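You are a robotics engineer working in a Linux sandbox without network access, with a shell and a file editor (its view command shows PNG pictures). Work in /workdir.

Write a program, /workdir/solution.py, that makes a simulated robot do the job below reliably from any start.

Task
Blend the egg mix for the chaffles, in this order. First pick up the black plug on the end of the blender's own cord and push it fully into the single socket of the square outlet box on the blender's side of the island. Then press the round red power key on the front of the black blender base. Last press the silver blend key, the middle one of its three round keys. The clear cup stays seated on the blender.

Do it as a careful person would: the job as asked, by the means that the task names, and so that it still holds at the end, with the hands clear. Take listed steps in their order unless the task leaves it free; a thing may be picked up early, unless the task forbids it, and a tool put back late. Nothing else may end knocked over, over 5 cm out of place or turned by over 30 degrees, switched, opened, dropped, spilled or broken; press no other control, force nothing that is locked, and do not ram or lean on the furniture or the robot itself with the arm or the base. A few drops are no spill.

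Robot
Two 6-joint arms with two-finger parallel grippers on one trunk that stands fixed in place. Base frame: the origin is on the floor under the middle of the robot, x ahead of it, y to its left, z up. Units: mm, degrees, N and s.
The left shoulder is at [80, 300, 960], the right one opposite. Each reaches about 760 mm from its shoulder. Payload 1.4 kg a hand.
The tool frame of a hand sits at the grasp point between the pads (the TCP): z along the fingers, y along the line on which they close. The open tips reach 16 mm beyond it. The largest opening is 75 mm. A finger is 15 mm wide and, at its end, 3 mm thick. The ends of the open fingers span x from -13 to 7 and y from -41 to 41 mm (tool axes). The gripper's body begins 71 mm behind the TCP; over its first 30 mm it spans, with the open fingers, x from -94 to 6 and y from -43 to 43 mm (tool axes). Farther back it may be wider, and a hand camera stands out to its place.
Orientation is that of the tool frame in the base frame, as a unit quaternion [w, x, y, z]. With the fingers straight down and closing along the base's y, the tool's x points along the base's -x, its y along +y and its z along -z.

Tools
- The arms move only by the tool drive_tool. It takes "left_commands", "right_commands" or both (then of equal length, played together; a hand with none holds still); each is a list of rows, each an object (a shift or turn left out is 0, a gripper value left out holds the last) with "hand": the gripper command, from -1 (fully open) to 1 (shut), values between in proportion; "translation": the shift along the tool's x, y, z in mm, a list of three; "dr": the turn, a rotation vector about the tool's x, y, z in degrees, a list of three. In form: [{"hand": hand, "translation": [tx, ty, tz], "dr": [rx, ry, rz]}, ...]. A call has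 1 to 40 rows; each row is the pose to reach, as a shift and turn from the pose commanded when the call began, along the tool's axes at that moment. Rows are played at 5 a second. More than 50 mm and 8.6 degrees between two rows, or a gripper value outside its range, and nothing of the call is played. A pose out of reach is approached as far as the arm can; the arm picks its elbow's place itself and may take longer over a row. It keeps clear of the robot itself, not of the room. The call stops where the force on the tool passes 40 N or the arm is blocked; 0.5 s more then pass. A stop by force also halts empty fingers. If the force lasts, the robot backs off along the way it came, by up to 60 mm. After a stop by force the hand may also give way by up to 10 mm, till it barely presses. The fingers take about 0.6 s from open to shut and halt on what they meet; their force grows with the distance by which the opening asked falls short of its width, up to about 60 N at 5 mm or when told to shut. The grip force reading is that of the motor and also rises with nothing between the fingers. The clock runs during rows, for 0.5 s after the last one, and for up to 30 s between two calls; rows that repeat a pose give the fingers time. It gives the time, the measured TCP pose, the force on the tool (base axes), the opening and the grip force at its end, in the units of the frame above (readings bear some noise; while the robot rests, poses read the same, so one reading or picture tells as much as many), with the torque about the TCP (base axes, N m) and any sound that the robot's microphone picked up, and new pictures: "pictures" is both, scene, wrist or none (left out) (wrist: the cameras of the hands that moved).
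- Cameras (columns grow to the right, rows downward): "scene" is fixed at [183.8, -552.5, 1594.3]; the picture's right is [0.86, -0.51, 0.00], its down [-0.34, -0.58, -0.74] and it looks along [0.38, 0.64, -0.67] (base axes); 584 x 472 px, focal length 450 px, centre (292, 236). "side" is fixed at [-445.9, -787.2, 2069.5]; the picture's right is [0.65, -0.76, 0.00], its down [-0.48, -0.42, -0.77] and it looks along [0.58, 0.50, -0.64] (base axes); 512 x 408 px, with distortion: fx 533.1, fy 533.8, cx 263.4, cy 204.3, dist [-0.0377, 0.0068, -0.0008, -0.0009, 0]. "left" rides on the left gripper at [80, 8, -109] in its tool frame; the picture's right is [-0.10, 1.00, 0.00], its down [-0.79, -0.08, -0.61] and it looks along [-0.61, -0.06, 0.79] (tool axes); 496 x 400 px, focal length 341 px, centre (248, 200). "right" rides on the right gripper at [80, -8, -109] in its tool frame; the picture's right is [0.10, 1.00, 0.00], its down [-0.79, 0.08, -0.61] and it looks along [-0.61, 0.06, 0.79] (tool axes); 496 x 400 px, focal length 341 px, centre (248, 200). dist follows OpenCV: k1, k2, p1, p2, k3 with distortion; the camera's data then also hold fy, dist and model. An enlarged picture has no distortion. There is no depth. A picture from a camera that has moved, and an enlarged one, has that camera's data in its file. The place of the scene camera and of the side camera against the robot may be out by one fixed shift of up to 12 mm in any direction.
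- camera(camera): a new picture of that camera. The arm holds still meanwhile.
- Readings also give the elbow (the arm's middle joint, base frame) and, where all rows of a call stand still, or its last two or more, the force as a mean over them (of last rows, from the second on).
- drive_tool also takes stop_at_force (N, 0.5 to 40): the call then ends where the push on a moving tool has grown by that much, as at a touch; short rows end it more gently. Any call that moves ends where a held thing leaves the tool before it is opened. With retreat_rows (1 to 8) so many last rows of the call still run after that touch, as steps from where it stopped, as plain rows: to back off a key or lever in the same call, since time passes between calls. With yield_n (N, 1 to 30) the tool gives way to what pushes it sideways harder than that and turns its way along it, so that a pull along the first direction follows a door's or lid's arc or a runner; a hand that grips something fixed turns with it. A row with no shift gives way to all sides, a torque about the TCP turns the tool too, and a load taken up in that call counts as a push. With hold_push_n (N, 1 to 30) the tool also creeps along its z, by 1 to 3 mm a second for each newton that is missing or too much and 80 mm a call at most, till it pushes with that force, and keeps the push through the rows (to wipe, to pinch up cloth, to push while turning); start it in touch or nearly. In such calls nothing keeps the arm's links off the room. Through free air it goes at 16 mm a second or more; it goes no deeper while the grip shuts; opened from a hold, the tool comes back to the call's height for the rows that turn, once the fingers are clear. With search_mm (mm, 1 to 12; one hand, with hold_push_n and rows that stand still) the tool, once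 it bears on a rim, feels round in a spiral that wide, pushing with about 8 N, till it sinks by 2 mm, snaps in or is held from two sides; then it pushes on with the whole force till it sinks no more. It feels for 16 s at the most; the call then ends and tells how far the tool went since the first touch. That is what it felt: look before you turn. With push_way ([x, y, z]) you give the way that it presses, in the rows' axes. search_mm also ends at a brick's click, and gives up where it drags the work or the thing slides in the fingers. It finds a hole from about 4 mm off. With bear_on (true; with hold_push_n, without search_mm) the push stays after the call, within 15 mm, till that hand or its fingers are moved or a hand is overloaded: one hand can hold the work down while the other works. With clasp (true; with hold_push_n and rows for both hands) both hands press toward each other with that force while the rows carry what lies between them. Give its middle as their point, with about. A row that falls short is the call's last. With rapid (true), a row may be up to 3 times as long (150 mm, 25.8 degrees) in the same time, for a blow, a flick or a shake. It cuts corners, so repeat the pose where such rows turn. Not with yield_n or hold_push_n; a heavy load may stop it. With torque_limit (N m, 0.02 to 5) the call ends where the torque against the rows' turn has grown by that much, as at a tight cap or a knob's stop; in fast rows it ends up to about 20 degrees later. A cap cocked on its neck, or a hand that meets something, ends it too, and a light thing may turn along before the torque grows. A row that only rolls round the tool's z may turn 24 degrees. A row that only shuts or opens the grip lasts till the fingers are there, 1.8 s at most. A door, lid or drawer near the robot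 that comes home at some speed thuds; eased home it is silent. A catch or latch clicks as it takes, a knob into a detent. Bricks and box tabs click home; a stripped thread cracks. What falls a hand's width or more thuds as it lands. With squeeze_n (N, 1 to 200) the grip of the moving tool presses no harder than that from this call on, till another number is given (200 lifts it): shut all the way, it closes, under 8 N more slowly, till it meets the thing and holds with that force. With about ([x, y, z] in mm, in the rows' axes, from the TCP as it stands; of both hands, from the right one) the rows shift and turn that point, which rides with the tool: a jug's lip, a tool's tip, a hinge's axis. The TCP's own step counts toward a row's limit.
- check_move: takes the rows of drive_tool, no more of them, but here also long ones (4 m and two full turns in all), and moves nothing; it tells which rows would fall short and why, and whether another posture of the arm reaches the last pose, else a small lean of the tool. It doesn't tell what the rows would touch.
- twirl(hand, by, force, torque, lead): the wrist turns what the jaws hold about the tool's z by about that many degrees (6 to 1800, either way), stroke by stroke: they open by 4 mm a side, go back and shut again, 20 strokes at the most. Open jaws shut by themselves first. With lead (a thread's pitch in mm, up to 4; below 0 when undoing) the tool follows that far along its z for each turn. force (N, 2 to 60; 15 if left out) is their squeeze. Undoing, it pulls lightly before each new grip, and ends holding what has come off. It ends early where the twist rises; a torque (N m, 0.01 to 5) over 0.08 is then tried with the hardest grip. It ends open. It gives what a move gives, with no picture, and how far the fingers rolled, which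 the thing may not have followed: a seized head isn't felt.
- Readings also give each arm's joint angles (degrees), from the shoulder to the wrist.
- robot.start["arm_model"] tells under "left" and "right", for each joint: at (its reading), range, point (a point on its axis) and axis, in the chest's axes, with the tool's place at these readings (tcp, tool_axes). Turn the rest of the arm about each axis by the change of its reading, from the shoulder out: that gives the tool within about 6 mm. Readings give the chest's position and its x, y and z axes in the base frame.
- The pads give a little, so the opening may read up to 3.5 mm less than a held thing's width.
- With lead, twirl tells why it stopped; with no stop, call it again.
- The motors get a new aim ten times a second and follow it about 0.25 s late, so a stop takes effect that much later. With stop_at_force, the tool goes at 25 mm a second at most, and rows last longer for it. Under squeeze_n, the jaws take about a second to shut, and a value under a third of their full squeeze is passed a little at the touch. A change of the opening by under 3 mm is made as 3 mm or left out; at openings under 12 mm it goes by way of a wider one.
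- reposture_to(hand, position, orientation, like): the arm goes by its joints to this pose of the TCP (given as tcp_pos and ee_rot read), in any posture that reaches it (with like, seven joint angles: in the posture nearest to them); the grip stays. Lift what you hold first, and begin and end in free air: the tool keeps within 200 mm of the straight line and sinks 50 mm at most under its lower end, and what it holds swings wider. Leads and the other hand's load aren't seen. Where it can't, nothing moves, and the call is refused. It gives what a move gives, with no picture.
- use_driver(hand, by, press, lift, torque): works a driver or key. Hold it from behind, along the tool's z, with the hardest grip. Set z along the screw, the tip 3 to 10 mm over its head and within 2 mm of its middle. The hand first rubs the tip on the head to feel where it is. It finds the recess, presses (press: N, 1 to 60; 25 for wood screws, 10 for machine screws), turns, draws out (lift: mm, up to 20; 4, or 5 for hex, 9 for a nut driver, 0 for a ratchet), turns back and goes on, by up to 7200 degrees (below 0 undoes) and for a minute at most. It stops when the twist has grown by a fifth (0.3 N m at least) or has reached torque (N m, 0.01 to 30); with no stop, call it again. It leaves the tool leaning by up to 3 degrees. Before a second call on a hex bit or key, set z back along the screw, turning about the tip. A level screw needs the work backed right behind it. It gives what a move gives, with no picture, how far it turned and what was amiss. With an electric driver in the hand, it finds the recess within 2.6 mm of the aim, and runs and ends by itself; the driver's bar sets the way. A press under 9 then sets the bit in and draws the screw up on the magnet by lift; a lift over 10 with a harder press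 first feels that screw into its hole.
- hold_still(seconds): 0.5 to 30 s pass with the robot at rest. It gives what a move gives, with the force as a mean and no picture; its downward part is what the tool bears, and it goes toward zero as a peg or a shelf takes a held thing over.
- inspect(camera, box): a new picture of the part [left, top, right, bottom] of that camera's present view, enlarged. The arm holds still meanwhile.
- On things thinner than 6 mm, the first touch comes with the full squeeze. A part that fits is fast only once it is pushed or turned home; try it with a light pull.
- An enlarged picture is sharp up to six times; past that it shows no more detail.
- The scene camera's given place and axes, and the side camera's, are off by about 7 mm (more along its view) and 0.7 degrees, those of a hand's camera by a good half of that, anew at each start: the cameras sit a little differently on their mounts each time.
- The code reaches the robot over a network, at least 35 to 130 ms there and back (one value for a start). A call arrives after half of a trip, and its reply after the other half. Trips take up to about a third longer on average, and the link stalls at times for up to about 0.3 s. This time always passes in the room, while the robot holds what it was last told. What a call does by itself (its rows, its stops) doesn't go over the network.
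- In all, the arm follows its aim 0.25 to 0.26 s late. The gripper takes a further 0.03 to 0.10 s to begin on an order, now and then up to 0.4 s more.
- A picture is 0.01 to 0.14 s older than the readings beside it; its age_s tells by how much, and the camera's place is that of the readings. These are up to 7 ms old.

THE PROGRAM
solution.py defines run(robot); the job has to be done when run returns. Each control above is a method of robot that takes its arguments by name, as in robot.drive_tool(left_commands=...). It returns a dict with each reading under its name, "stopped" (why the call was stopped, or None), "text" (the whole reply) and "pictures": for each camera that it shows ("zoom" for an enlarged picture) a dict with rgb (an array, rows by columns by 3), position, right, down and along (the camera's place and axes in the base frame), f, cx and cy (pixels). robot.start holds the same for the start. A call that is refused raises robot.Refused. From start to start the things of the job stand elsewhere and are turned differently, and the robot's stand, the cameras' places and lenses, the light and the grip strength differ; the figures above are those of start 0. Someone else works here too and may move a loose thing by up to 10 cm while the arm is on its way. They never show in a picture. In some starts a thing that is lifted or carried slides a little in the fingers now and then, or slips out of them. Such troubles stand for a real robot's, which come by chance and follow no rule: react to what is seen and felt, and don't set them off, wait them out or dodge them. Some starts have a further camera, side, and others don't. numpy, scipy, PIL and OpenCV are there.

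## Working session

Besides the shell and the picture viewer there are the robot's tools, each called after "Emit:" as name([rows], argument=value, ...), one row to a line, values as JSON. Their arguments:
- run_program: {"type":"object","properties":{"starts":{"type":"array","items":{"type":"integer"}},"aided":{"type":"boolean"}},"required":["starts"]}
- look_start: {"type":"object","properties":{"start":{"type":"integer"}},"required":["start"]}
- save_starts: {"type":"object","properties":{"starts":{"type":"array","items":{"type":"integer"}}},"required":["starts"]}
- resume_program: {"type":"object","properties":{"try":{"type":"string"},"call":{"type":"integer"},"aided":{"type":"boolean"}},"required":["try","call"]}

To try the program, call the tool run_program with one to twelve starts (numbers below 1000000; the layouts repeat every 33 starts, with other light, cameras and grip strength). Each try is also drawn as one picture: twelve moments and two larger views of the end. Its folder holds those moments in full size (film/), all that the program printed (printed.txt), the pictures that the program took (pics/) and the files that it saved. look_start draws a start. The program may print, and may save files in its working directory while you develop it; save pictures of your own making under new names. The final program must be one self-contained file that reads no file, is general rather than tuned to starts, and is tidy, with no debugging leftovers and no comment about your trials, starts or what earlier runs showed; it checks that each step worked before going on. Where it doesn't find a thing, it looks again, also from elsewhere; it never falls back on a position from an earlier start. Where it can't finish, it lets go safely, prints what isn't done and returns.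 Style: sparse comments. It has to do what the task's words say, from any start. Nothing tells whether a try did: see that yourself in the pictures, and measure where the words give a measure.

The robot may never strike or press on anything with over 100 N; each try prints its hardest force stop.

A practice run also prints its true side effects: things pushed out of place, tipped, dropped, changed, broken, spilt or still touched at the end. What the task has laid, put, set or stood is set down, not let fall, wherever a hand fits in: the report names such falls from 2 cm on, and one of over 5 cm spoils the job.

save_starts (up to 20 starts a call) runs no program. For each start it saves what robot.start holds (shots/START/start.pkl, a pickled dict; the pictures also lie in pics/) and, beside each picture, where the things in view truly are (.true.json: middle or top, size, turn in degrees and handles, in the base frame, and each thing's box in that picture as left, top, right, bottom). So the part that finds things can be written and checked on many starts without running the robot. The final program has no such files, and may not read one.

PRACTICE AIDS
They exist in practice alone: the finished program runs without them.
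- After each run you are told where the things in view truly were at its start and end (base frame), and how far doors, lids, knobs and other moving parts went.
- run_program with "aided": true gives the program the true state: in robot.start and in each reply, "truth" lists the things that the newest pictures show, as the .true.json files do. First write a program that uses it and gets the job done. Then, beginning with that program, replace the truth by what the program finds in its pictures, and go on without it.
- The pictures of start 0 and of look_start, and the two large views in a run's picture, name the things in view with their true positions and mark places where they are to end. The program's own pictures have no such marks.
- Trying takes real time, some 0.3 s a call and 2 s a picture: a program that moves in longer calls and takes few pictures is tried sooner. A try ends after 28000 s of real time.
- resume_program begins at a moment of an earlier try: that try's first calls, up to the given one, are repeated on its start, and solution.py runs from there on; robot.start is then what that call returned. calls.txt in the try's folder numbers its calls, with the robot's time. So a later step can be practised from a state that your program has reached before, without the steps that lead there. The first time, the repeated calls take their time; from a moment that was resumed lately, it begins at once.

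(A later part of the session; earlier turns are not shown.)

View /workdir/view/a.png

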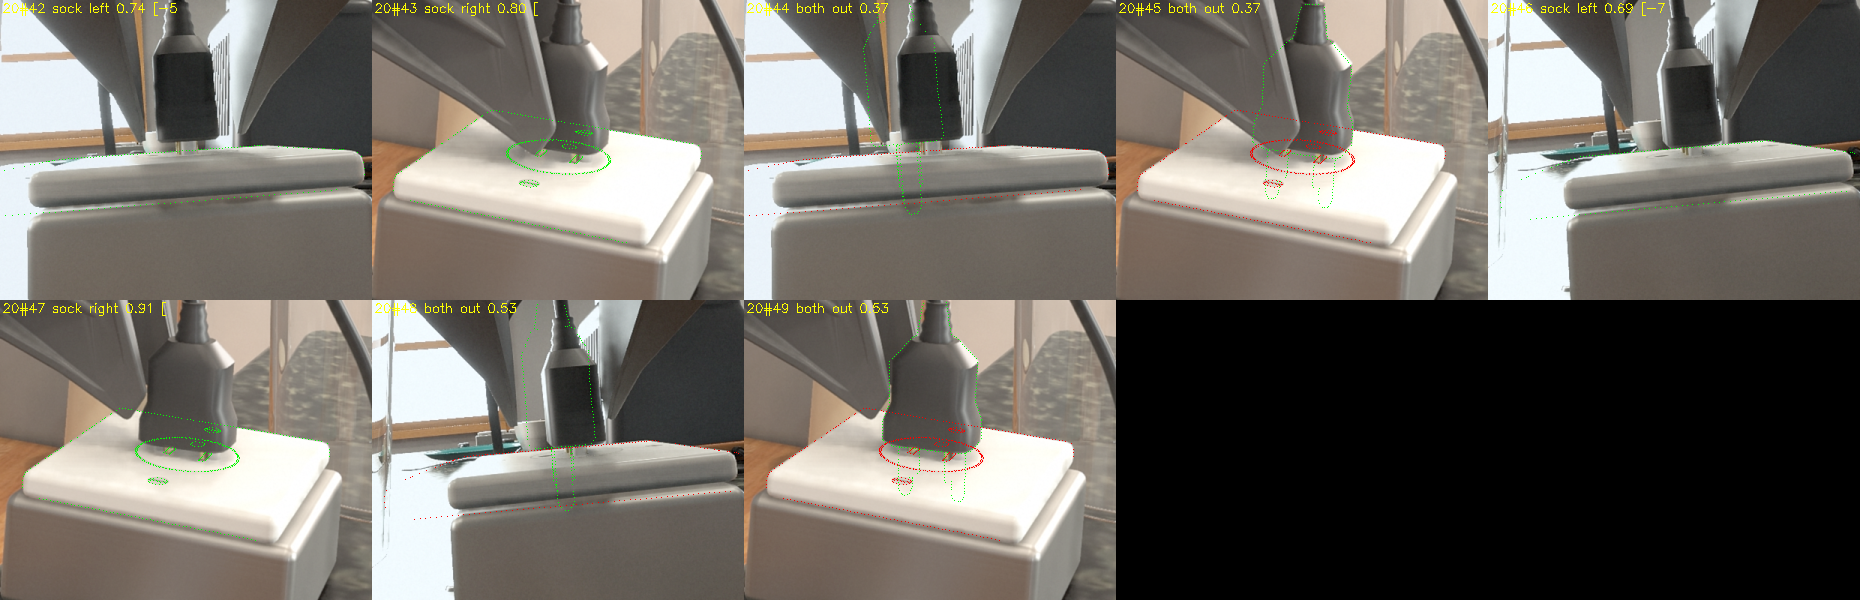

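```bash
cd /workdir; wc -l src/*.py; cat src/d_arm.py src/ee_plan.py
```

```text
   81 src/a_geom.py
  122 src/b_shape.py
  275 src/c_view.py
   78 src/cc_things.py
  184 src/d_arm.py
  135 src/e_find.py
  205 src/ee_plan.py
  460 src/f_job.py
 1540 total
# -------------------------------------------------------------------- arms

JOINTS = [0, 1, 3, 4, 5, 6]
STIFFNESS = np.array([80, 80, 80, 10, 10, 10.0])     # N m per radian
JOINT_MARGINS = [[0, 0], [0, 0], [14, 0], [4, -4], [4, -4], [0, 0]]
OPEN, SHUT = -1.0, 1.0


class Failed(Exception):
    """The job cannot go on."""


class Missed(Failed):
    """The plug is not where or as it should be; another go may help."""


def between(A, B, step, turn):
    d = offset(A, B)
    count = max(1, int(np.ceil(max(norm(d[:3]) / step, norm(d[3:]) / turn))))
    return [nudged(A, d[:3] * i / count, d[3:] * i / count) for i in range(1, count + 1)]


def opening(width):
    return 1 - width / 37.5


class Arm:
    """One arm and its camera. pose is the reading, corrected by what the camera has seen."""

    def __init__(self, robot, side):
        self.robot, self.side = robot, side
        model, chest = robot.start['arm_model'][side], np.array(robot.start['chest position'])
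        self.rest, self.range, self.points, self.axes = (
            np.array(model[k], float)[JOINTS] for k in ('at', 'range', 'point', 'axis'))
        self.points, self.axes = self.points + chest, unit(self.axes)
        self.home = pose(model['tcp'] + chest, Rotation.from_matrix(np.transpose(model['tool_axes'])).as_matrix())
        self.bias = np.eye(4)
        self.held = None            # the plug's pose in this hand
        self.heard = ''
        self.read(robot.start)
        self.aim = self.reading
        picture = robot.start['pictures'][side]
        self.size = np.array(picture['rgb'].shape[1::-1])
        self.f = picture['f']
        self.mount = self.given_mount = inv(self.reading) @ frame_of(picture)
        self.calibrated = self.calibrate(View(picture))

    @property
    def pose(self):
        return self.reading @ self.bias

    def read(self, reply):
        w, *xyz = reply[self.side + '_ee_rot']
        self.reading = pose(reply[self.side + '_tcp_pos'], Rotation.from_quat([*xyz, w]).as_matrix())
        self.joints = np.array(reply[self.side + '_joint angles'])[JOINTS]
        self.width = reply[self.side + '_grip_width']
        self.heard += reply.get('heard') or ''

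    def calibrate(self, view):
        """Find how the camera sits on its mount from the fingers that it shows."""
        fingers, view.hiders = finger_shape(self.width), []
        score, hand = locate(view, fingers, around(view, self.pose, (-12, -6, 0, 6, 12)), 12, (4, 0.1), 3)
        if score > 0.7:
            self.mount = inv(hand) @ view.frame
        dbg('calib', self.side, score, offset(self.pose, hand))  #DBG
        return score > 0.7

    def correct(self, seen, true, sigma):
        """Correct the reading so that a thing seen at one pose comes to lie at its true one."""
        J = np.eye(6)
        J[:3, 3:] = np.radians(np.cross(np.eye(3), seen[:3, 3] - self.pose[:3, 3])).T
        usual = np.array([3, 3, 6, 3, 3, 3.0])
        A = np.vstack([J / np.array(sigma)[:, None], np.diag(1 / usual)])
        d = np.linalg.lstsq(A, np.r_[offset(seen, true) / sigma, np.zeros(6)], rcond=None)[0]
        change = nudged(self.pose, d[:3], d[3:]) @ inv(self.pose)
        self.bias = inv(self.reading) @ change @ self.pose
        return change

    def forward(self, joints):
        """The tool's pose and its Jacobian (mm and degrees per degree)."""
        turns = rot((joints - self.rest)[..., None] * self.axes)
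        steps = pose(self.points - (turns @ self.points[..., None])[..., 0], turns)
        links = np.stack(list(itertools.accumulate(np.moveaxis(steps, -3, 0), np.matmul)), -3)
        T = links[..., -1, :, :] @ self.home @ self.bias
        points, axes = ((links[..., :3, :3] @ v[..., None])[..., 0] for v in (self.points, self.axes))
        levers = T[..., None, :3, 3] - points - links[..., :3, 3]
        return T, np.concatenate([np.radians(np.cross(axes, levers)), axes], -1).swapaxes(-1, -2)

    def solve(self, goals):
        """Joint angles for one pose or many, and by how many degrees they keep off their limits."""
        joints, scale = np.broadcast_to(self.rest, np.shape(goals)[:-2] + (6,)), np.repeat([1, 3.5], 3)
        for _ in range(14):
            T, J = self.forward(joints)
            error, J = offset(T, goals) * scale, J * scale[:, None]
            JT = J.swapaxes(-1, -2)
            step = (JT @ np.linalg.solve(J @ JT + 0.01 * np.eye(6), error[..., None]))[..., 0]
            joints = np.clip(joints + step / np.maximum(1, abs(step).max(-1, keepdims=True) / 30), *self.range.T)
        low, high = (self.range + JOINT_MARGINS).T
        return joints, np.where(norm(error, axis=-1) < 0.3, np.minimum(joints - low, high - joints).min(-1), -100)

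    def raised(self, T, height):
        """A pose in reach over T, as near to a height as can be; the hand may turn a little for it."""
        rise, pitch, yaw = combinations(np.linspace(0, max(0, height - T[2, 3]), 9), (0, 8, 16, 24), (0, -15, 15, -30, 30))
        pitched = nudged(T, turn=np.outer(pitch, unit(np.cross(T[:3, 2], Z))))
        poses = nudged(pitched, np.outer(rise, Z), np.outer(yaw, Z))
        return poses[np.argmax(rise - 1.5 * pitch - 1.5 * abs(yaw) - 1e3 * (self.solve(poses)[1] < 4))]

    def path(self, A, B, step, turn):
        """Poses from A to B: straight where the arm can follow, else nearer to the way that its joints take."""
        line = np.array(between(A, B, step, turn))
        arc = self.forward(np.linspace(*self.solve(np.array([A, B]))[0], len(line) + 1)[1:])[0]
        ways = [line] if gap(A, B)[1] < 45 else []
        ways += [pose((line + part * (arc - line))[:, :3, 3], arc[:, :3, :3]) for part in (0, 0.3, 0.6, 1)]
        way = next((way for way in ways if self.solve(way)[1].min() > -3), ways[0])
        return [*way[:-1], B]

    def play(self, poses, grip=None, **options):
        """Drive through commanded poses."""
        poses = [self.aim] + [T @ inv(self.bias) for T in poses]
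        poses = [T for A, B in zip(poses, poses[1:]) for T in between(A, B, 48, 8.3)]
        for first in range(0, len(poses), 40):
            aims = poses[first:first + 40]
            rows = [dict(translation=T[:3, 3].tolist(), dr=turn_of(T).tolist()) for T in inv(self.aim) @ aims]
            if grip is not None:
                rows[0]['hand'] = grip
            reply = self.robot.drive_tool(**{self.side + '_commands': rows}, **options)
            self.read(reply)
            self.aim = self.reading if reply['stopped'] or gap(self.reading, aims[-1])[0] > 30 else aims[-1]
            if gap(self.reading, aims[-1])[0] > 22 and not reply['stopped']: dbg('SHORT', self.side, offset(self.reading, aims[-1]), self.joints, desc(aims[-1]), self.solve(aims @ self.bias)[1].round(), {k: v for k, v in reply.items() if not k.startswith(('left', 'right', 'chest', 'text', 'truth', 'pict', 'clock')) and v})  #DBG
            if reply['stopped']:
                dbg('STOP', self.side, reply['stopped'])  #DBG
                break

    def move(self, *goals, step=35, turn=7, **options):
        """Go by the poses, making up for the way the hand now lags behind its command."""
        lag = offset(self.pose, self.aim @ self.bias)
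        poses = [T for A, B in zip((self.pose, *goals), goals) for T in self.path(A, B, step, turn)]
        self.play([nudged(T, lag[:3], lag[3:]) for T in poses + poses[-1:]], **options)

    def settle(self, goal, within=2.0, **options):
        for _ in range(3):
            self.move(goal, **options)
            if gap(self.pose, goal)[0] < within:
                break

    def grip(self, command):
        self.play([self.aim @ self.bias] * 3, command)

    def pushing(self, T, force, at):
        """The pose to command so that the soft arm stands at T while the point `at` pushes with force."""
        joints = self.solve(T)[0]
        here, J = self.forward(joints)
        torque = (np.degrees(J[:3]).T @ force + J[3:].T @ np.cross(at - T[:3, 3], force)) / 1000
        return self.forward(joints + np.degrees(torque / STIFFNESS))[0] @ inv(here) @ T

    def hiders(self, margin=1.0):
        return [(finger_shape(self.width, margin), self.pose), (PALM, self.pose)]

    def view(self, picture):
        self.reading = frame_of(picture) @ inv(self.given_mount)
        return View(picture, self.pose @ self.mount, self.hiders())

    def look(self, box=None):
        if box is None:
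            return self.view(self.robot.camera(camera=self.side)['pictures'][self.side])
        return self.view(self.robot.inspect(camera=self.side, box=[int(round(n)) for n in box])['pictures']['zoom'])

    def zoom(self, at, size):
        """An enlarged picture about a place, size mm high."""
        x, y, z = apply(inv(self.pose @ self.mount), at)
        z = max(z, 30)
        half = np.clip(size * self.f / z / self.size[1], 1 / 6, 1) * self.size / 2
        middle = np.clip(np.array([x, y]) * self.f / z + self.size / 2, half, self.size - half)
        return self.look(np.r_[middle - half, middle + half])

    def lookouts(self, at, azimuth, dip, distance):
        """Poses in reach that show a place clear of the fingers, the nearest to the wish first."""
        changes = itertools.product((0, -10, 10, -20, 20), (0, -5, -10, -15), (0, 30, 60, 100, 150))
        for turn, flatter, farther in sorted(changes, key=lambda c: abs(c[0]) / 7 - c[1] / 5 + c[2] / 40):
            eye = at - rot(Z * (azimuth + turn)) @ rot(Y * (dip + flatter)) @ X * (distance + farther)
            R = pointing(azimuth + turn, 66 - dip - flatter)
            T = pose(eye - R @ self.mount[:3, 3], R)
            if self.solve(T)[1] > 3:
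                yield T
# ---------------------------------------------------------------- planning

BEST_SLANT, SLANTS = 58, (44, 72)     # between fingers and pins, for a hold from which the plug can be seated
PIN_SPAN = 24


def slant(held):
    return np.degrees(np.arctan2(-held[..., 0, 2], -held[..., 2, 2]))


def twist(spin):
    """How far the cord is twisted, in degrees, for a spin as Planner.spun gives it."""
    return 2 * np.degrees(np.arctan2(spin[..., 2], spin[..., 3]))


def room_between(a, A, b, B):
    """The clearance of shape a at pose A from shape b at pose B."""
    return min(b.distance(apply(inv(B) @ A, a.skin)).min(), a.distance(apply(inv(A) @ B, b.skin)).min())


def girth(grasp):
    """How wide the plug is between the fingers of a hand at this pose in its frame."""
    along = apply(grasp, PAD)[2]
    return PIN_SPAN if along < 0 else 9 if along > 34 else 20 if abs(grasp[0, 1]) < 0.7 else 30


def gape(grasp):
    """How far the fingers are opened on their way to a grasp."""
    return max(32, girth(grasp) + 18)


def pin_grasps():
    """Poses of a hand, in the plug's frame, with a finger on the outside of each pin."""
    grasps = []
    for half, pitch in itertools.product((0, 180), (0, -25, 25, -50, 50, 75)):
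        R = rot(Z * half) @ rot(X * pitch) @ rot(Z * 90)
        fingers = finger_shape(PIN_SPAN).skin @ R.T - R @ PAD
        grasps.append(placed(R, PAD, -Z * (5 + fingers[abs(fingers[:, 1]) < 12, 2].max())))
    return grasps


class Planner:
    """Chooses poses for both hands among the things on the worktop."""

    def __init__(self, left, right):
        self.left, self.right = left, right
        self.socket = self.blender = None
        self.cord = np.zeros((0, 3))            # points of the cord in the frame of the resting plug
        self.spin = np.array([0, 0, 0, 1.0])

    def spun(self, plugs, spin):
        """The plug's quaternion, from where its cord is untwisted, after the shortest turn from spin.

        The sign keeps count of the way round that the cord is wound.
        """
        untwisted = self.blender[:3, :3] @ rot(Z * 90)
        q = Rotation.from_matrix(untwisted.T @ plugs[..., :3, :3]).as_quat()
        return q * np.sign((q * spin).sum(-1, keepdims=True))

    def clearance(self, T, width=75):
        """The room between a hand at T and the worktop, the blender and the outlet box."""
        points = apply(T, hand_shape(width).skin)
        rooms = [shape.distance(apply(inv(place), points)).min()
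                 for shape, place in ((BLENDER, self.blender), (OUTLET, self.socket)) if place is not None]
        return min(rooms + [points[:, 2].min() - WORKTOP])

    @property
    def seat(self):
        """The plug in the socket with its cord bent toward the blender; any other way it gets under the plug."""
        return self.socket if apply(inv(self.socket), self.blender[:3, 3])[0] > 0 else self.socket @ HALF_TURN

    def seatable(self, held, spin):
        """Whether the left hand can seat the plug when it holds it so, without winding the cord up."""
        along = apply(inv(held), PAD)[..., 2]
        fits = (SLANTS[0] < slant(held)) & (slant(held) < SLANTS[1]) & (abs(held[..., 1, 2]) < 0.3)
        fits &= (12 < along) & (along < 28) & (abs(twist(self.spun(self.seat, spin))) < 180)
        return fits & (self.left.solve(nudged(self.seat, Z * 25) @ inv(held))[1] > 3)

    def grasp_options(self, plug, near):
        """Poses of the left hand round a resting plug's body, its neck or the cord next to that.

        Gives the poses, what each is worth so far, and the plug's pose in the hand once the fingers are shut.
        """
        azimuth, tilt, roll = combinations(range(-90, 61, 4), range(30, 71, 4), range(-105, 106, 15))
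        R = pointing(azimuth, tilt, roll)
        change = 0 * roll if near is None else norm(turn_of(R @ near[:3, :3].T), axis=1)
        closing = R[:, :, 1] @ plug[:3, :3]
        sides = np.vstack([X, Y, -X, -Y])
        spots = [(WAIST, sides[np.argmax(closing @ sides.T, 1)], 36, 0), (NECK, unit(closing * [1, 1, 0]), 12, -7)]
        if len(self.cord) > 3:
            spots.append((self.cord[1], unit(closing - np.outer(closing @ (way := unit(self.cord[2] - self.cord[0])), way)), 9, -12))
        options = []
        for spot, faces, most, bonus in spots:
            skew = np.degrees(np.arccos(np.minimum((faces * closing).sum(1), 1)))
            good = (skew < most) & (change < 25)
            hands = placed(R[good], PAD, np.maximum(apply(plug, spot), [-np.inf, -np.inf, WORKTOP + 12]))
            squared = plug[:3, :3] @ rot(unit(np.cross(faces, closing)) * skew[:, None])[good]
            worth = bonus - 0.4 * skew - 2 * np.maximum(0, skew - 17) - 0.15 * np.minimum(abs(roll), 30) - 0.5 * change
            options.append((hands, worth[good], inv(hands) @ placed(squared, spot, apply(plug, spot))))
        return map(np.concatenate, zip(*options))

    def grasp(self, plug, near=None):
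        """The left hand's best pose, in the frame of a resting plug, to grip it."""
        hands, worth, held = self.grasp_options(plug, near)
        spare = np.minimum(self.left.solve(hands)[1], self.left.solve(backed(hands, 75, 20))[1])
        sight = norm(np.cross(plug[:3, 2], unit(apply(hands, self.left.mount[:3, 3]) - apply(plug, WAIST))), axis=1)
        worth += 0.5 * np.minimum(spare, 20) + 40 * np.minimum(0, sight - 0.7)
        # A hold that is not fit for the socket costs one hand-over, or two if the cord is much twisted.
        hand_overs = 0.03 * abs(slant(held) - 30) + 0.3 * np.clip(twist(self.spin) - heading(hands[:, :3, 2]) - 55, 0, 20)
        worth += np.where(self.seatable(held, self.spin), 30 - 0.4 * abs(slant(held) - BEST_SLANT), -hand_overs)
        best, chosen = -np.inf, None
        for i in np.argsort(-worth):
            if spare[i] < 2 or worth[i] < best:
                continue
            grasp = inv(plug) @ hands[i]
            total = worth[i] - np.interp(self.room_from_cord(grasp), (-4, 12, 20), (36, 4, 0))
            if total > best:
                ways = ((0, 0, gape(grasp)), (38, 0, gape(grasp)), (75, 20, 75))
                room = min(self.clearance(backed(hands[i], back, up), width) for back, up, width in ways)
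                if room > 1.5 and total - max(0, 8 - room) > best:
                    best, chosen = total - max(0, 8 - room), grasp
                    info = (*desc(hands[i]), apply(grasp, PAD)[2], gap(inv(grasp), held[i])[1], slant(held[i]), girth(chosen), spare[i], room, self.room_from_cord(grasp), sight[i], best)  #DBG
        if chosen is None:
            raise Missed('the plug cannot be gripped where it lies')
        dbg('  grasp az %d tilt %d roll %d at %d skew %d slant %d girth %d spare %d room %d free %d sight %.1f worth %d' % info, 'twist %d' % twist(self.spin))  #DBG
        return chosen

    def room_from_cord(self, grasp):
        """How near the open hand comes to the cord on its way in, and to the plug's body if it goes for the cord."""
        points = self.cord if girth(grasp) > 15 else np.vstack([self.cord, PLUG.corners[PLUG.corners[:, 2] < 30]])
        points = apply(inv(grasp), points) + np.outer(range(0, 61, 15), Z)[:, None]
        return hand_shape(gape(grasp)).distance(points.reshape(-1, 3)).min(initial=np.inf)

    def meeting_poses(self):
        """Poses of the right hand for a hand-over beside the blender, and what each is worth."""
        azimuth, tilt, roll = combinations(range(10, 101, 15), (55, 70, 85, 100), range(-100, 101, 20))
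        places = apply(self.blender, [(-165, -70, 125), (-175, 0, 125), (-210, -60, 135), (-250, -90, 135)])
        rights = placed(pointing(azimuth, tilt, roll), PAD, places[:, None]).reshape(-1, 4, 4)
        worth = np.minimum(self.right.solve(rights)[1], self.right.solve(backed(rights, 70))[1])
        worth = np.minimum(worth, 25) - np.repeat([0, 0, 6, 14], len(roll))
        rights, worth = rights[worth > 0], worth[worth > 0]
        worth = np.minimum(worth, [self.clearance(T, 48) - 10 for T in rights])
        return rights[worth > 0], worth[worth > 0]

    def meeting(self, rights, worth, pins, grasp):
        """The best pose of the plug for both hands to hold it at once, as (worth, pose)."""
        width = girth(grasp) + 22
        room = room_between(hand_shape(48), pins, hand_shape(width), grasp)
        plugs = rights @ inv(pins)
        lefts = plugs @ grasp
        easy = (worth > -np.inf) & (lefts[:, 0, 2] > 0) & (lefts[:, 2, 2] < 0.4)
        if room > 1 and easy.any():
            plugs, lefts = plugs[easy], lefts[easy]
            spare = np.minimum(self.left.solve(lefts)[1], self.left.solve(backed(lefts, 70))[1])
            apart = np.degrees(np.arccos(np.clip(pins[:3, 2] @ grasp[:3, 2], -1, 1)))
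            total = np.minimum(worth[easy], spare) + min(room, 8) + 0.2 * min(0, apart - 110)
            # The cord should leave away from the right hand, and bend down or toward the blender.
            bend = plugs[:, :3, 0] @ unit(self.blender[:3, 0] - Z)
            total += 10 * plugs[:, :3, 2] @ unit(Y + Z) + 20 * np.minimum(0, bend - 0.45)
            for i in np.argsort(-total):
                if spare[i] > 3 and self.clearance(lefts[i], width) > 15:
                    return total[i], plugs[i]
        return -np.inf, None

    def taking(self, rights, worth, pins, spin):
        """How the left hand can take the plug from the right one: (worth, the plug's pose, the grasp).

        The last of the three holds is only a step toward the first.
        """
        spins = self.spun(rights @ inv(pins), spin)
        plans = []
        for azimuth, twists, bonus in ((0, (-200, 40), 0), (90, (-250, -60), -10), (-90, (-60, 80), -45)):
            grasp = placed(pointing(azimuth, BEST_SLANT), PAD, WAIST)
            allowed = (spins @ spin > 0.45) & (twists[0] < twist(spins)) & (twist(spins) < twists[1])
            total, plug = self.meeting(rights, np.where(allowed, worth, -np.inf), pins, grasp)
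            if plug is not None and (azimuth < 0 or self.seatable(inv(grasp), self.spun(plug, spin))):
                plans.append((total + bonus, plug, grasp))
        return max(plans, key=lambda p: p[0], default=None)

    def giving(self, held):
        """Ways for the left hand to give the plug to the right one, best first: (the plug's pose, the grasp)."""
        rights, worth = self.meeting_poses()
        plans = []
        for pins in pin_grasps():
            excess = np.maximum(0, abs(twist(self.spun(rights @ inv(pins), self.spin))) - 200)
            total, plug = self.meeting(rights, worth - 0.5 * excess, pins, inv(held))
            back = self.taking(rights, worth, pins, self.spun(plug, self.spin)) if plug is not None else None
            if back is not None:
                sight = norm(unit(apply(pins, self.right.mount[:3, 3]))[:2])
                total += back[0] - 0.04 * gap(plug, back[1])[1] + 60 * pins[2, 2] + 60 * min(sight, 0.6)
                plans.append((total, plug, pins))
        return [plan[1:] for plan in sorted(plans, key=lambda p: -p[0])]

    def laying(self, arm):
        """The pose in which a hand lays the plug on the worktop beside the blender."""
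        R = pointing(*combinations(range(-75, 91, 15), range(30, 71, 10), range(-90, 91, 30)))
        turns = R @ arm.held[:3, :3]
        heights = turns[:, 2] @ PLUG.middle - (turns[:, 2] @ PLUG.corners.T).min(1)
        hands = placed(R, apply(arm.held, PLUG.middle), apply(self.blender, [-160, -10, 1]) + np.outer(heights, Z))
        spare = np.minimum(arm.solve(hands)[1], arm.solve(backed(hands, 60, 15))[1])
        for i in np.argsort(heights + 0.1 * norm(offset(arm.pose, hands)[:, 3:], axis=1)):
            for up in (0, 5, 10):
                if spare[i] > 2 and self.clearance(nudged(hands[i], Z * up), 56) > 2:
                    return nudged(hands[i], Z * up)
        return arm.pose
```

```bash
cd /workdir; cat src/f_job.py
```

```text
# ----------------------------------------------------------------- the job

HIGH = WORKTOP + 165


class Job(Planner):
    def __init__(self, robot):
        super().__init__(Arm(robot, 'left'), Arm(robot, 'right'))
        self.robot = robot  #DBG
        self.panel = None
        self.last_seen = None
        self.misses = 0

    # Getting about

    def travel(self, arm, goal, **options):
        """Go to a pose by a way above the things on the worktop."""
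        ways = [goal]
        if norm((goal - arm.pose)[:2, 3]) > 40:
            ways[:0] = [arm.raised(T, HIGH) for T in (arm.pose, goal) if T[2, 3] < HIGH - 20]
        arm.move(*ways, step=45, turn=8, **options)

    def go_look(self, arm, at, azimuth, dip, distance):
        for T in arm.lookouts(at, azimuth, dip, distance):
            if T[2, 3] > HIGH - 40 and self.clearance(T) > 45:
                self.travel(arm, T, grip=OPEN)
                return True
        return False

    def park(self, arm):
        side = np.sign(arm.points[0, 1])
        self.travel(arm, pose([380, side * 290, HIGH + 20], pointing(0, 35)))

    # Finding

    def survey(self):
        for arm in (self.left, self.right):
            x, y, _ = arm.pose[:3, 3]
            arm.move(pose([min(x - 20, 350), y, HIGH], pointing(0, 25)), step=45, grip=OPEN)
            arm.calibrated = arm.calibrated or arm.calibrate(arm.look())
        for y, azimuth in ((310, 0), (420, 15), (200, -15), (310, -25)):
            if self.socket is None and self.go_look(self.left, np.array([600, y, WORKTOP + PLATE_HEIGHT]), azimuth, 38, 340):
                self.socket = find_socket(self.left)
        if self.socket is None:
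            raise Failed('the socket was not found')
        self.find_blender()
        tr('survey', self)  #DBG

    def find_blender(self):
        lookouts = [([650, y, WORKTOP + KEY_HEIGHT], azimuth) for y, azimuth in ((-110, 32), (-30, 45), (-200, 15), (-110, 50))]
        if self.panel is not None:
            lookouts.insert(0, (self.panel[:3, 3], heading(-self.panel[:3, 2]) - 10))
        for at, azimuth in lookouts:
            panel = find_panel(self.right) if self.go_look(self.right, np.array(at), azimuth, 18, 330) else None
            if panel is not None:
                self.panel = panel
                self.blender = pose([*panel[:2, 3], WORKTOP], rot(Z * heading(panel[:3, 0]))) @ pose(Y * BASE_BEHIND_KEYS)
                return
        raise Failed('the keys of the blender were not found')

    def search(self, at, ways):
        """Look for the plug near a place with both hands' cameras; gives (score, its pose for the left hand, its cord)."""
        ahead = heading(self.blender[:3, 0])
        arms = [arm for arm, (turn, dip) in zip((self.left, self.right), ways) if self.go_look(arm, at, ahead + turn, dip, 340)]
        guesses = [guess for arm in arms for guess in plug_guesses(arm.zoom(at, 235), at, self.blender)]
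        best = 0.0, None, None
        for score, guess in distinct(guesses, 35, 3):
            if score > 0.5 and best[0] < 1.2:
                views = [arm.zoom(apply(guess, PLUG.middle) + Z * 22, 175) for arm in arms]
                matches, plugs = match_plug(views, guess)
                cord, evidence = trace_cord(views, plugs)
                total = np.mean(matches) + evidence[:12].mean() - 0.15 * (len(views) < 2)
                for v, T, m in zip(views, plugs, matches): tr(f'guess {score:.2f} {m:.2f} {total:.2f} x{cord[4, 0]:.0f}', self, T, v if total > 0.9 else None, pts=apply(T, cord))  #DBG
                if total > best[0]:
                    turn = HALF_TURN if cord[4, 0] < 0 else np.eye(4)
                    sure = np.argmax(np.cumsum(evidence - 0.27)) + 1
                    clearest = 0 if matches[0] > 0.62 else np.argmax(matches)
                    best = total, plugs[clearest] @ turn, apply(turn, cord[:sure])
        return best

    def find_plug(self):
        """Search the worktop beside the blender from one pair of lookouts after another."""
        beside, behind, before = apply(self.blender, [(-165, -10, 25), (-190, 140, 25), (-150, -120, 25)])
        usual, other, steep = ((15, 38), (92, 32)), ((-20, 30), (70, 42)), ((50, 38), (100, 40))
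        searches = [(beside, usual), (beside, other), (behind, usual), (before, other), (beside, steep)]
        if self.last_seen is not None:
            searches.insert(0, (np.r_[self.last_seen[:2], beside[2]], usual))
        best = 0.0, None, None
        for at, ways in searches:
            best = max(best, self.search(at, ways), key=lambda b: b[0])
            if best[0] > 1.08:
                break
        self.park(self.right)
        if best[0] < 0.95:
            raise Failed('the plug was not found')
        _, plug, self.cord = best
        # A cord that comes back round the plug shows which way it is twisted.
        wrap = np.unwrap([0, *heading(self.cord[4:])], period=360)[-1]
        self.spin = self.spun(plug, Rotation.from_rotvec(-Z * np.clip(wrap, -140, 140), degrees=True).as_quat())
        return plug

    def see_plug(self, arm, plug, span, trust=(8, 5), resting=False):
        """Fit the plug near where it is expected; None if it isn't there."""
        view = arm.zoom(apply(plug, PLUG.middle), 100 + span)
        other = self.right if arm is self.left else self.left
        if other.held is not None:
            fingers = [apply(inv(other.held), piece) for piece in finger_shape(other.width).pieces[::2]]
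            plug = follow(view, Shape(PLUG.pieces + fingers, step=1.0), plug, span, trust)[1]
            view.hiders.append((finger_shape(other.width, 1.5), plug @ inv(other.held)))
            span = 4
        score, seen = follow(view, PLUG, plug, span, trust, judge=likeness if resting else quality)
        tr(f'see {arm.side} {quality(view, PLUG, seen):.2f} {likeness(view, PLUG, seen):.2f} off {offset(plug, seen)}', self, seen, view)  #DBG
        if score < (0.4 if resting else 0.52):
            return None
        self.last_seen, self.spin = seen[:3, 3], self.spun(seen, self.spin)
        return seen

    # Holding the plug

    def close_in(self, arm, plug, grasp, resting=False):
        """Bring the open fingers round the plug, looking again at each stage, and grip it."""
        for span, back, leeway in ((20, 38, 1), (10, 14, 1), (6, 0, 1), (5, 0, 1), (5, 0, 1.3), (5, 0, 1.8)):
            seen = self.see_plug(arm, plug, span, resting=resting)
            plug = self.see_plug(arm, plug, 2.5 * span, (12, 10), resting) if seen is None else seen
            if plug is None:
                raise Missed('the plug went out of sight')
            if resting and back:
                lift = pose(Z * np.clip(WORKTOP - apply(plug, PLUG.corners)[:, 2].min(), -12, 12))
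                plug, arm.bias = lift @ plug, inv(arm.reading) @ lift @ arm.pose
                grasp = self.grasp(plug, arm.pose)
                facing = (plug @ grasp)[:3, :3]
            goal = plug @ grasp
            if resting:
                # A plug that leans away from a touch is not chased round.
                goal = placed(facing, PAD, apply(goal, PAD))
                if not back and (gap(goal, plug @ grasp)[1] > 25 or gap(goal, arm.pose)[0] > 28):
                    raise Missed('the plug gives way before the fingers')
                leeway += 0 if self.seatable(inv(grasp), self.spin) else 0.6
            miss = apply(inv(arm.pose) @ goal, PAD) - PAD
            dbg('   miss', miss)  #DBG
            if (abs(miss) < leeway * np.array([2.5, 3.5, 2.5])).all():
                break
            arm.settle(backed(goal, back), 1.5 + back / 5, step=15, grip=opening(gape(grasp)))
        else:
            raise Missed('the plug gives way before the fingers')
        arm.grip(SHUT)
        tr(f'shut {arm.width}', self)  #DBG
        if abs(arm.width + 0.8 - girth(grasp)) > (5 if girth(grasp) < 15 else 2.2):
            raise Missed('the fingers did not close squarely on the plug')
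        held = inv(goal) @ plug
        across = held[:3, np.argmax(abs(held[1, :2]))] if girth(grasp) > 15 else Y
        square = rot(np.degrees(np.cross(across, Y * np.sign(across[1]))))
        arm.held = placed(square @ held[:3, :3], apply(grasp, PAD), PAD)

    def check_grip(self, arm):
        if arm.width < min(12, girth(inv(arm.held)) - 6):
            arm.held = None
            raise Missed('the plug slipped out of the fingers')

    def check_hold(self, arm):
        """See how the plug sits in the fingers now."""
        self.check_grip(arm)
        for span, trust in ((7, (5, 8)), (20, (10, 15))):
            plug = self.see_plug(arm, arm.pose @ arm.held, span, trust)
            if plug is not None:
                arm.held = inv(arm.pose) @ plug
                dbg('   held', apply(inv(arm.held), PAD), slant(arm.held), arm.held[1, :3], 'twist', twist(self.spin))  #DBG
                break

    def let_go(self, arm, back=75):
        arm.grip(opening(np.clip(arm.width + 24, 44, 75)))
        arm.held = None
        arm.move(backed(arm.pose, back), step=15)

    def put_down(self, arm):
        goal = self.laying(arm)
        self.travel(arm, nudged(goal, Z * 40))
        arm.settle(goal, 3, step=10)
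        self.let_go(arm)
        self.park(arm)

    def pick(self):
        left = self.left
        plug = self.find_plug()
        grasp = self.grasp(plug)
        self.travel(left, backed(plug @ grasp, 75, 20))
        self.close_in(left, plug, grasp, resting=True)
        left.settle(left.raised(left.pose, left.pose[2, 3] + 65), 8, step=15)
        self.check_hold(left)

    def give(self):
        """Have the right hand take the plug by its pins, so that the left one can take a better hold."""
        left, right = self.left, self.right
        plans = self.giving(left.held)
        if not plans:
            self.spin = -self.spin
            plans = self.giving(left.held)
        if not plans:
            self.put_down(left)
            raise Missed('the plug cannot be handed over')
        plug, pins = plans[self.misses // 2 % len(plans)]
        dbg('  give L', desc(plug @ inv(left.held)), 'R', desc(plug @ pins), 'cord', plug[:3, 2], 'hook', plug[:3, 0], 'pad', apply(pins, PAD)[2], len(plans))  #DBG
        goal = plug @ inv(left.held)
        left.move(left.raised(left.pose, HIGH - 20), goal, step=25)
        left.settle(goal, 5)
        self.check_hold(left)
        plug = left.pose @ left.held
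        self.travel(right, backed(plug @ pins, 140))
        right.move(backed(plug @ pins, 70))
        self.close_in(right, plug, pins)
        self.let_go(left, 120)
        self.check_hold(right)

    def take(self):
        """Take the plug back from the right hand."""
        left, right = self.left, self.right
        meetings, pins = self.meeting_poses(), inv(right.held)
        plan = self.taking(*meetings, pins, self.spin) or self.taking(*meetings, pins, -self.spin)
        if plan is None:
            self.put_down(right)
            raise Missed('the plug cannot be taken back')
        _, plug, grasp = plan
        dbg('  take L', desc(plug @ grasp), 'R', desc(plug @ inv(right.held)), 'cord', plug[:3, 2], 'hook', plug[:3, 0], apply(inv(self.blender), plug[:3, 3]).round(), girth(grasp))  #DBG
        right.settle(plug @ pins, 5, step=25)
        self.check_hold(right)
        plug = right.pose @ right.held
        left.move(backed(plug @ grasp, 120), backed(plug @ grasp, 70))
        self.close_in(left, plug, grasp)
        self.let_go(right, 120)
        self.park(right)
        self.check_hold(left)

    # Plugging in

    def view_socket(self, arm, plug, span):
        """A picture of the plug at the socket. The hand's pose is corrected by the socket; None if that isn't seen."""
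        view = arm.zoom((self.socket[:3, 3] + plug[:3, 3]) / 2, 75 + 2 * span + plug[2, 3] - self.socket[2, 3])
        if arm is self.right:
            view.hiders += self.left.hiders(2.5)
        view.hiders.append((PLUG, plug))
        score, seen = follow(view, SOCKET, self.socket, span, (6, 2), 0.65)
        view.hiders.pop()
        tr(f'sock {arm.side} {score:.2f} {offset(self.socket, seen)}', self, None, view, [(SOCKET, seen)]) if span > 6 or score < 0.5 else 0  #DBG
        if score < (0.28 if gap(seen, self.socket)[0] < 7 else 0.45):
            return None
        view.shift(self.socket @ inv(seen))
        arm.bias = inv(arm.reading) @ self.socket @ inv(seen) @ arm.pose
        return view

    def see_over_socket(self, arms, span=6):
        """Find the held plug against the socket; gives whether both were seen."""
        left = self.left
        self.check_grip(left)
        views = [self.view_socket(arm, left.pose @ left.held, span) for arm in arms]
        if views[0] is None:
            return False
        views = [view for view in views if view is not None]
        score, plug = follow(views[0], PLUG, left.pose @ left.held, 5, (3, 4), 0.6)
        if len(views) > 1:
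            views[1].hiders = self.right.hiders() + left.hiders(2.5)
            side_score, side = follow(views[1], PLUG, plug, 6, (3, 3), 0.65)
            if side_score > 0.45:
                plug = fit(views, PLUG, plug, (4, 4), [(0.2, 0.3)] * 2, [plug, side], (0.7, 0.4, 0.2))[0]
        for v in views: tr(f'both {quality(v, PLUG, plug):.2f}', self, plug, v, [(PLUG, plug), (SOCKET, self.socket)])  #DBG
        if score > 0.4:
            left.held, self.last_seen = inv(left.pose) @ plug, plug[:3, 3]
        return score > 0.4

    def creep(self, aim):
        """Come to a command with every joint turning one way, so that friction acts alike each time."""
        arm = self.left
        joints = arm.solve(aim)[0] + np.outer((1, 1, 0.75, 0.5, 0.25, 0.1, 0, 0), [2, -2.5, -2.5, 3, 3, 3])
        arm.play(list(arm.forward(joints)[0]))

    def carry(self):
        """Bring the plug over the socket; gives the hands whose cameras see it.

        It goes high, which draws the cord onto the worktop and leaves it trailing behind the plug.
        """
        left = self.left
        seated = self.seat @ inv(left.held)
        halfway = nudged(seated, self.blender[:3, :3] @ [120, -50, 0])
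        left.move(left.raised(left.pose, WORKTOP + 215), left.raised(halfway, WORKTOP + 225),
                  left.raised(seated, WORKTOP + 180), nudged(seated, Z * 70), step=30)
        over = nudged(seated, Z * 38)
        left.settle(over, 6)
        side = heading(over[:3, 2]) + 105
        if side < 90 and self.go_look(self.right, self.seat[:3, 3] + Z * 20, side, 22, 370):
            return [left, self.right]
        return [left]

    def line_up(self, arms, seat):
        """Bring the pins just over the slots."""
        left = self.left
        if not self.see_over_socket(arms, 16):
            left.move(nudged(left.pose, Z * (32 - (left.pose @ left.held - seat)[2, 3])))
            if not self.see_over_socket(arms, 32):
                raise Missed('the plug cannot be seen over the socket')
        for height, gain in ((32, 1), (23, 1), (23, 1), (23, 0.8), (23, 0.7), (23, 0.6), (23, 0.6), (23, 0.6)):
            plug, goal = left.pose @ left.held, nudged(seat, Z * height)
            miss = apply(plug, PIN_TIPS) - apply(goal, PIN_TIPS)
            if height < 30 and norm(miss[:2]) < 1.1 and abs(miss[2]) < 3.5 and gap(plug, goal)[1] < 2:
                return
            change = offset(plug, goal) * gain
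            self.creep(nudged(plug, change[:3], change[3:]) @ inv(plug) @ left.aim @ left.bias)
            self.see_over_socket(arms)

    def push(self, start, depths, forces):
        """Push the plug down from a command, by these depths and with these forces."""
        left = self.left
        tips = apply(start @ left.held, PIN_TIPS)
        left.play([left.pushing(nudged(start, -Z * d), -Z * f, tips - Z * d) for d, f in np.broadcast(depths, forces)])

    def enter(self, arms):
        """Slip the pins into the slots under a light push; gives the command for the plug's full depth."""
        left = self.left
        sight = level(heading(left.pose[:3, 2]))
        for along in (0, 0, 2, -2, 4, -4):
            self.line_up(arms, nudged(self.seat, sight * along))
            start, height = left.aim @ left.bias, (left.pose @ left.held - self.seat)[2, 3]
            self.push(start, [1, 3, 5, 6.5, 8, 9, 10, 11.5, 13, 14, 15, 14, 14], [0, 0, 0, 0, 0, 1, 2, 3, 5, 6, 7, 2, 2])
            tr('entered', self, left.pose @ left.held)  #DBG
            if (left.pose @ left.held - self.seat)[2, 3] < 14:
                return nudged(start, -Z * (height - 2))
            left.play(between(left.aim @ left.bias, nudged(start, Z * 8), 10, 3))
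        raise Missed('the pins did not find the slots')

    def standing_out(self, arms):
        """How far the plug, with its pins in the slots, stands out of the socket; nan if it isn't seen well."""
        views = [view for view in (self.view_socket(arm, nudged(self.seat, Z * 3), 12) for arm in arms) if view is not None]
        for view in views:
            view.hiders.append((SOCKET, self.socket))
        fits = [fit(views, PLUG, nudged(self.seat, Z * up), (0.4, 0.4, 3, 1, 1, 1), blur=(1, 0.6, 0.3))[0] for up in (0, 3, 6, 10)]
        scores = [sum(quality(view, PLUG, T) for view in views) / max(1, len(views)) for T in fits]
        for v in views: tr(f'both out {max(scores):.2f}', self, fits[np.argmax(scores)], v, [(PLUG, fits[np.argmax(scores)]), (SOCKET, self.socket)])  #DBG
        return (fits[np.argmax(scores)] - self.seat)[2, 3] if max(scores) > 0.5 else np.nan

    def insert(self):
        left = self.left
        arms = self.carry()
        home = self.enter(arms)
        left.heard = ''
        for force in (28, 31, 34, 36):
            self.push(home, 0, np.r_[np.linspace(4, force, 12), force, np.linspace(force, 1, 10), 1])
            # Let go between pushes, so that a plug held askew can right itself in the slots.
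            left.grip(opening(left.width + 12))
            out = self.standing_out(arms)
            dbg('pushed', force, left.heard, out)  #DBG
            if out < 0.7 or ('snap' in left.heard and not out > 2.5):
                return self.let_go(left)
            out = 5 if np.isnan(out) else out
            left.settle(nudged(self.seat, Z * out) @ inv(left.held), 1.5)
            left.grip(SHUT)
            self.check_grip(left)
            home = nudged(left.aim @ left.bias, -Z * (out - 2))
        left.settle(nudged(left.pose, Z * 45), 8, step=8)
        self.check_hold(left)
        raise Missed('the plug did not go home')

    def plug_in(self):
        left, right = self.left, self.right
        doubtful = False
        for _ in range(14):
            try:
                if right.held is not None:
                    self.take()
                elif left.held is None:
                    self.pick()
                elif doubtful or not self.seatable(left.held, self.spin):
                    self.give()
                else:
                    self.insert()
                    return self.park(left)
                doubtful = False
            except Missed as why:
                dbg('MISSED', why)  #DBG
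                self.misses += 1
                doubtful = self.misses % 2 == 0
                self.clear_hands()
                if self.misses == 7:
                    raise Failed(f'the plug is not in the socket: {why}')
        raise Failed('the plug is not in the socket')

    def clear_hands(self):
        """Draw the empty hands back."""
        for arm in (self.right, self.left):
            if arm.held is None and arm.pose[2, 3] < HIGH:
                self.let_go(arm, 70)
        if self.right.held is None:
            self.park(self.right)

    def give_up(self):
        self.clear_hands()
        for arm in (self.right, self.left):
            if arm.held is not None:
                self.put_down(arm)

    # The keys

    def see_panel(self, size=120):
        """Correct the right hand's pose by the keys, and read the display."""
        arm = self.right
        for span in (12, 30):
            view = arm.zoom(apply(self.panel, Y * 12), size + span)
            score, seen = follow(view, PANEL, self.panel, span, (8, 3))
            tr(f'panel {score:.2f} {offset(self.panel, seen)} {apply(inv(seen) @ arm.pose, FINGERTIP)}', self, None, view if score < 0.7 else None, [(PANEL, seen)])  #DBG
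            if score > 0.6:
                arm.bias = inv(arm.reading) @ self.panel @ inv(seen) @ arm.pose
                return read_display(view, seen)
        raise Failed('the keys went out of sight')

    def touching(self, across):
        """The right hand's pose with its tips on the key that lies so far right of the middle one."""
        turn, tilt = combinations((0, -10, 10, -20, -30), (66, 60, 72, 54))
        hands = placed(pointing(heading(-self.panel[:3, 2]) + turn, tilt), FINGERTIP, apply(self.panel, X * across))
        spare = np.minimum(*(self.right.solve(backed(hands, back))[1] for back in (-20, 60)))
        return hands[np.argmax(np.minimum(spare, 10) - 0.2 * abs(turn) - 0.2 * abs(tilt - 66))]

    def press(self, across, name):
        """Tap a key, gently at first, and check by the display that it took."""
        arm = self.right
        touch, rest = self.touching(across), backed(self.touching(-36), 75)
        if gap(arm.pose, rest)[0] > 25:
            arm.move(rest, grip=SHUT)
        before = self.see_panel()
        for force in (6, 8, 11, 15):
            arm.move(backed(touch, 30))
            for _ in range(4):
                self.see_panel()
                if norm(apply(inv(backed(touch, 10)) @ arm.pose, FINGERTIP) - FINGERTIP) < 2.5:
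                    break
                arm.settle(backed(touch, 10))
            start, way = arm.aim @ arm.bias, touch[:3, 2]
            bottom = backed(start, (arm.pose - touch)[:3, 3] @ way - 2)
            push = [arm.pushing(bottom, way * force * part, apply(touch, FINGERTIP)) for part in (0.33, 0.67, 1, 1)]
            arm.heard = ''  #DBG
            # A slow release lets the key bounce and switch again.
            arm.play(between(start, bottom, 4, 5) + push + [backed(start, 15), backed(start, 50)])
            tr(f'press {force} {arm.heard}', self)  #DBG
            arm.move(rest)
            after = self.see_panel()
            dbg('display', before.mean(), after.mean(), display_differs(before, after))  #DBG
            if display_differs(before, after):
                return
        raise Failed(f'the blender did not answer its {name} key')


def run(robot):
    job = Job(robot)
    try:
        job.survey()
        job.plug_in()
        job.find_blender()
        job.press(-36, 'power')
        job.press(0, 'blend')
        job.park(job.right)
    except (Failed, robot.Refused) as why:
        print('Not done:', why)
        dbg('FAILED', why)  #DBG
        job.give_up()
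```

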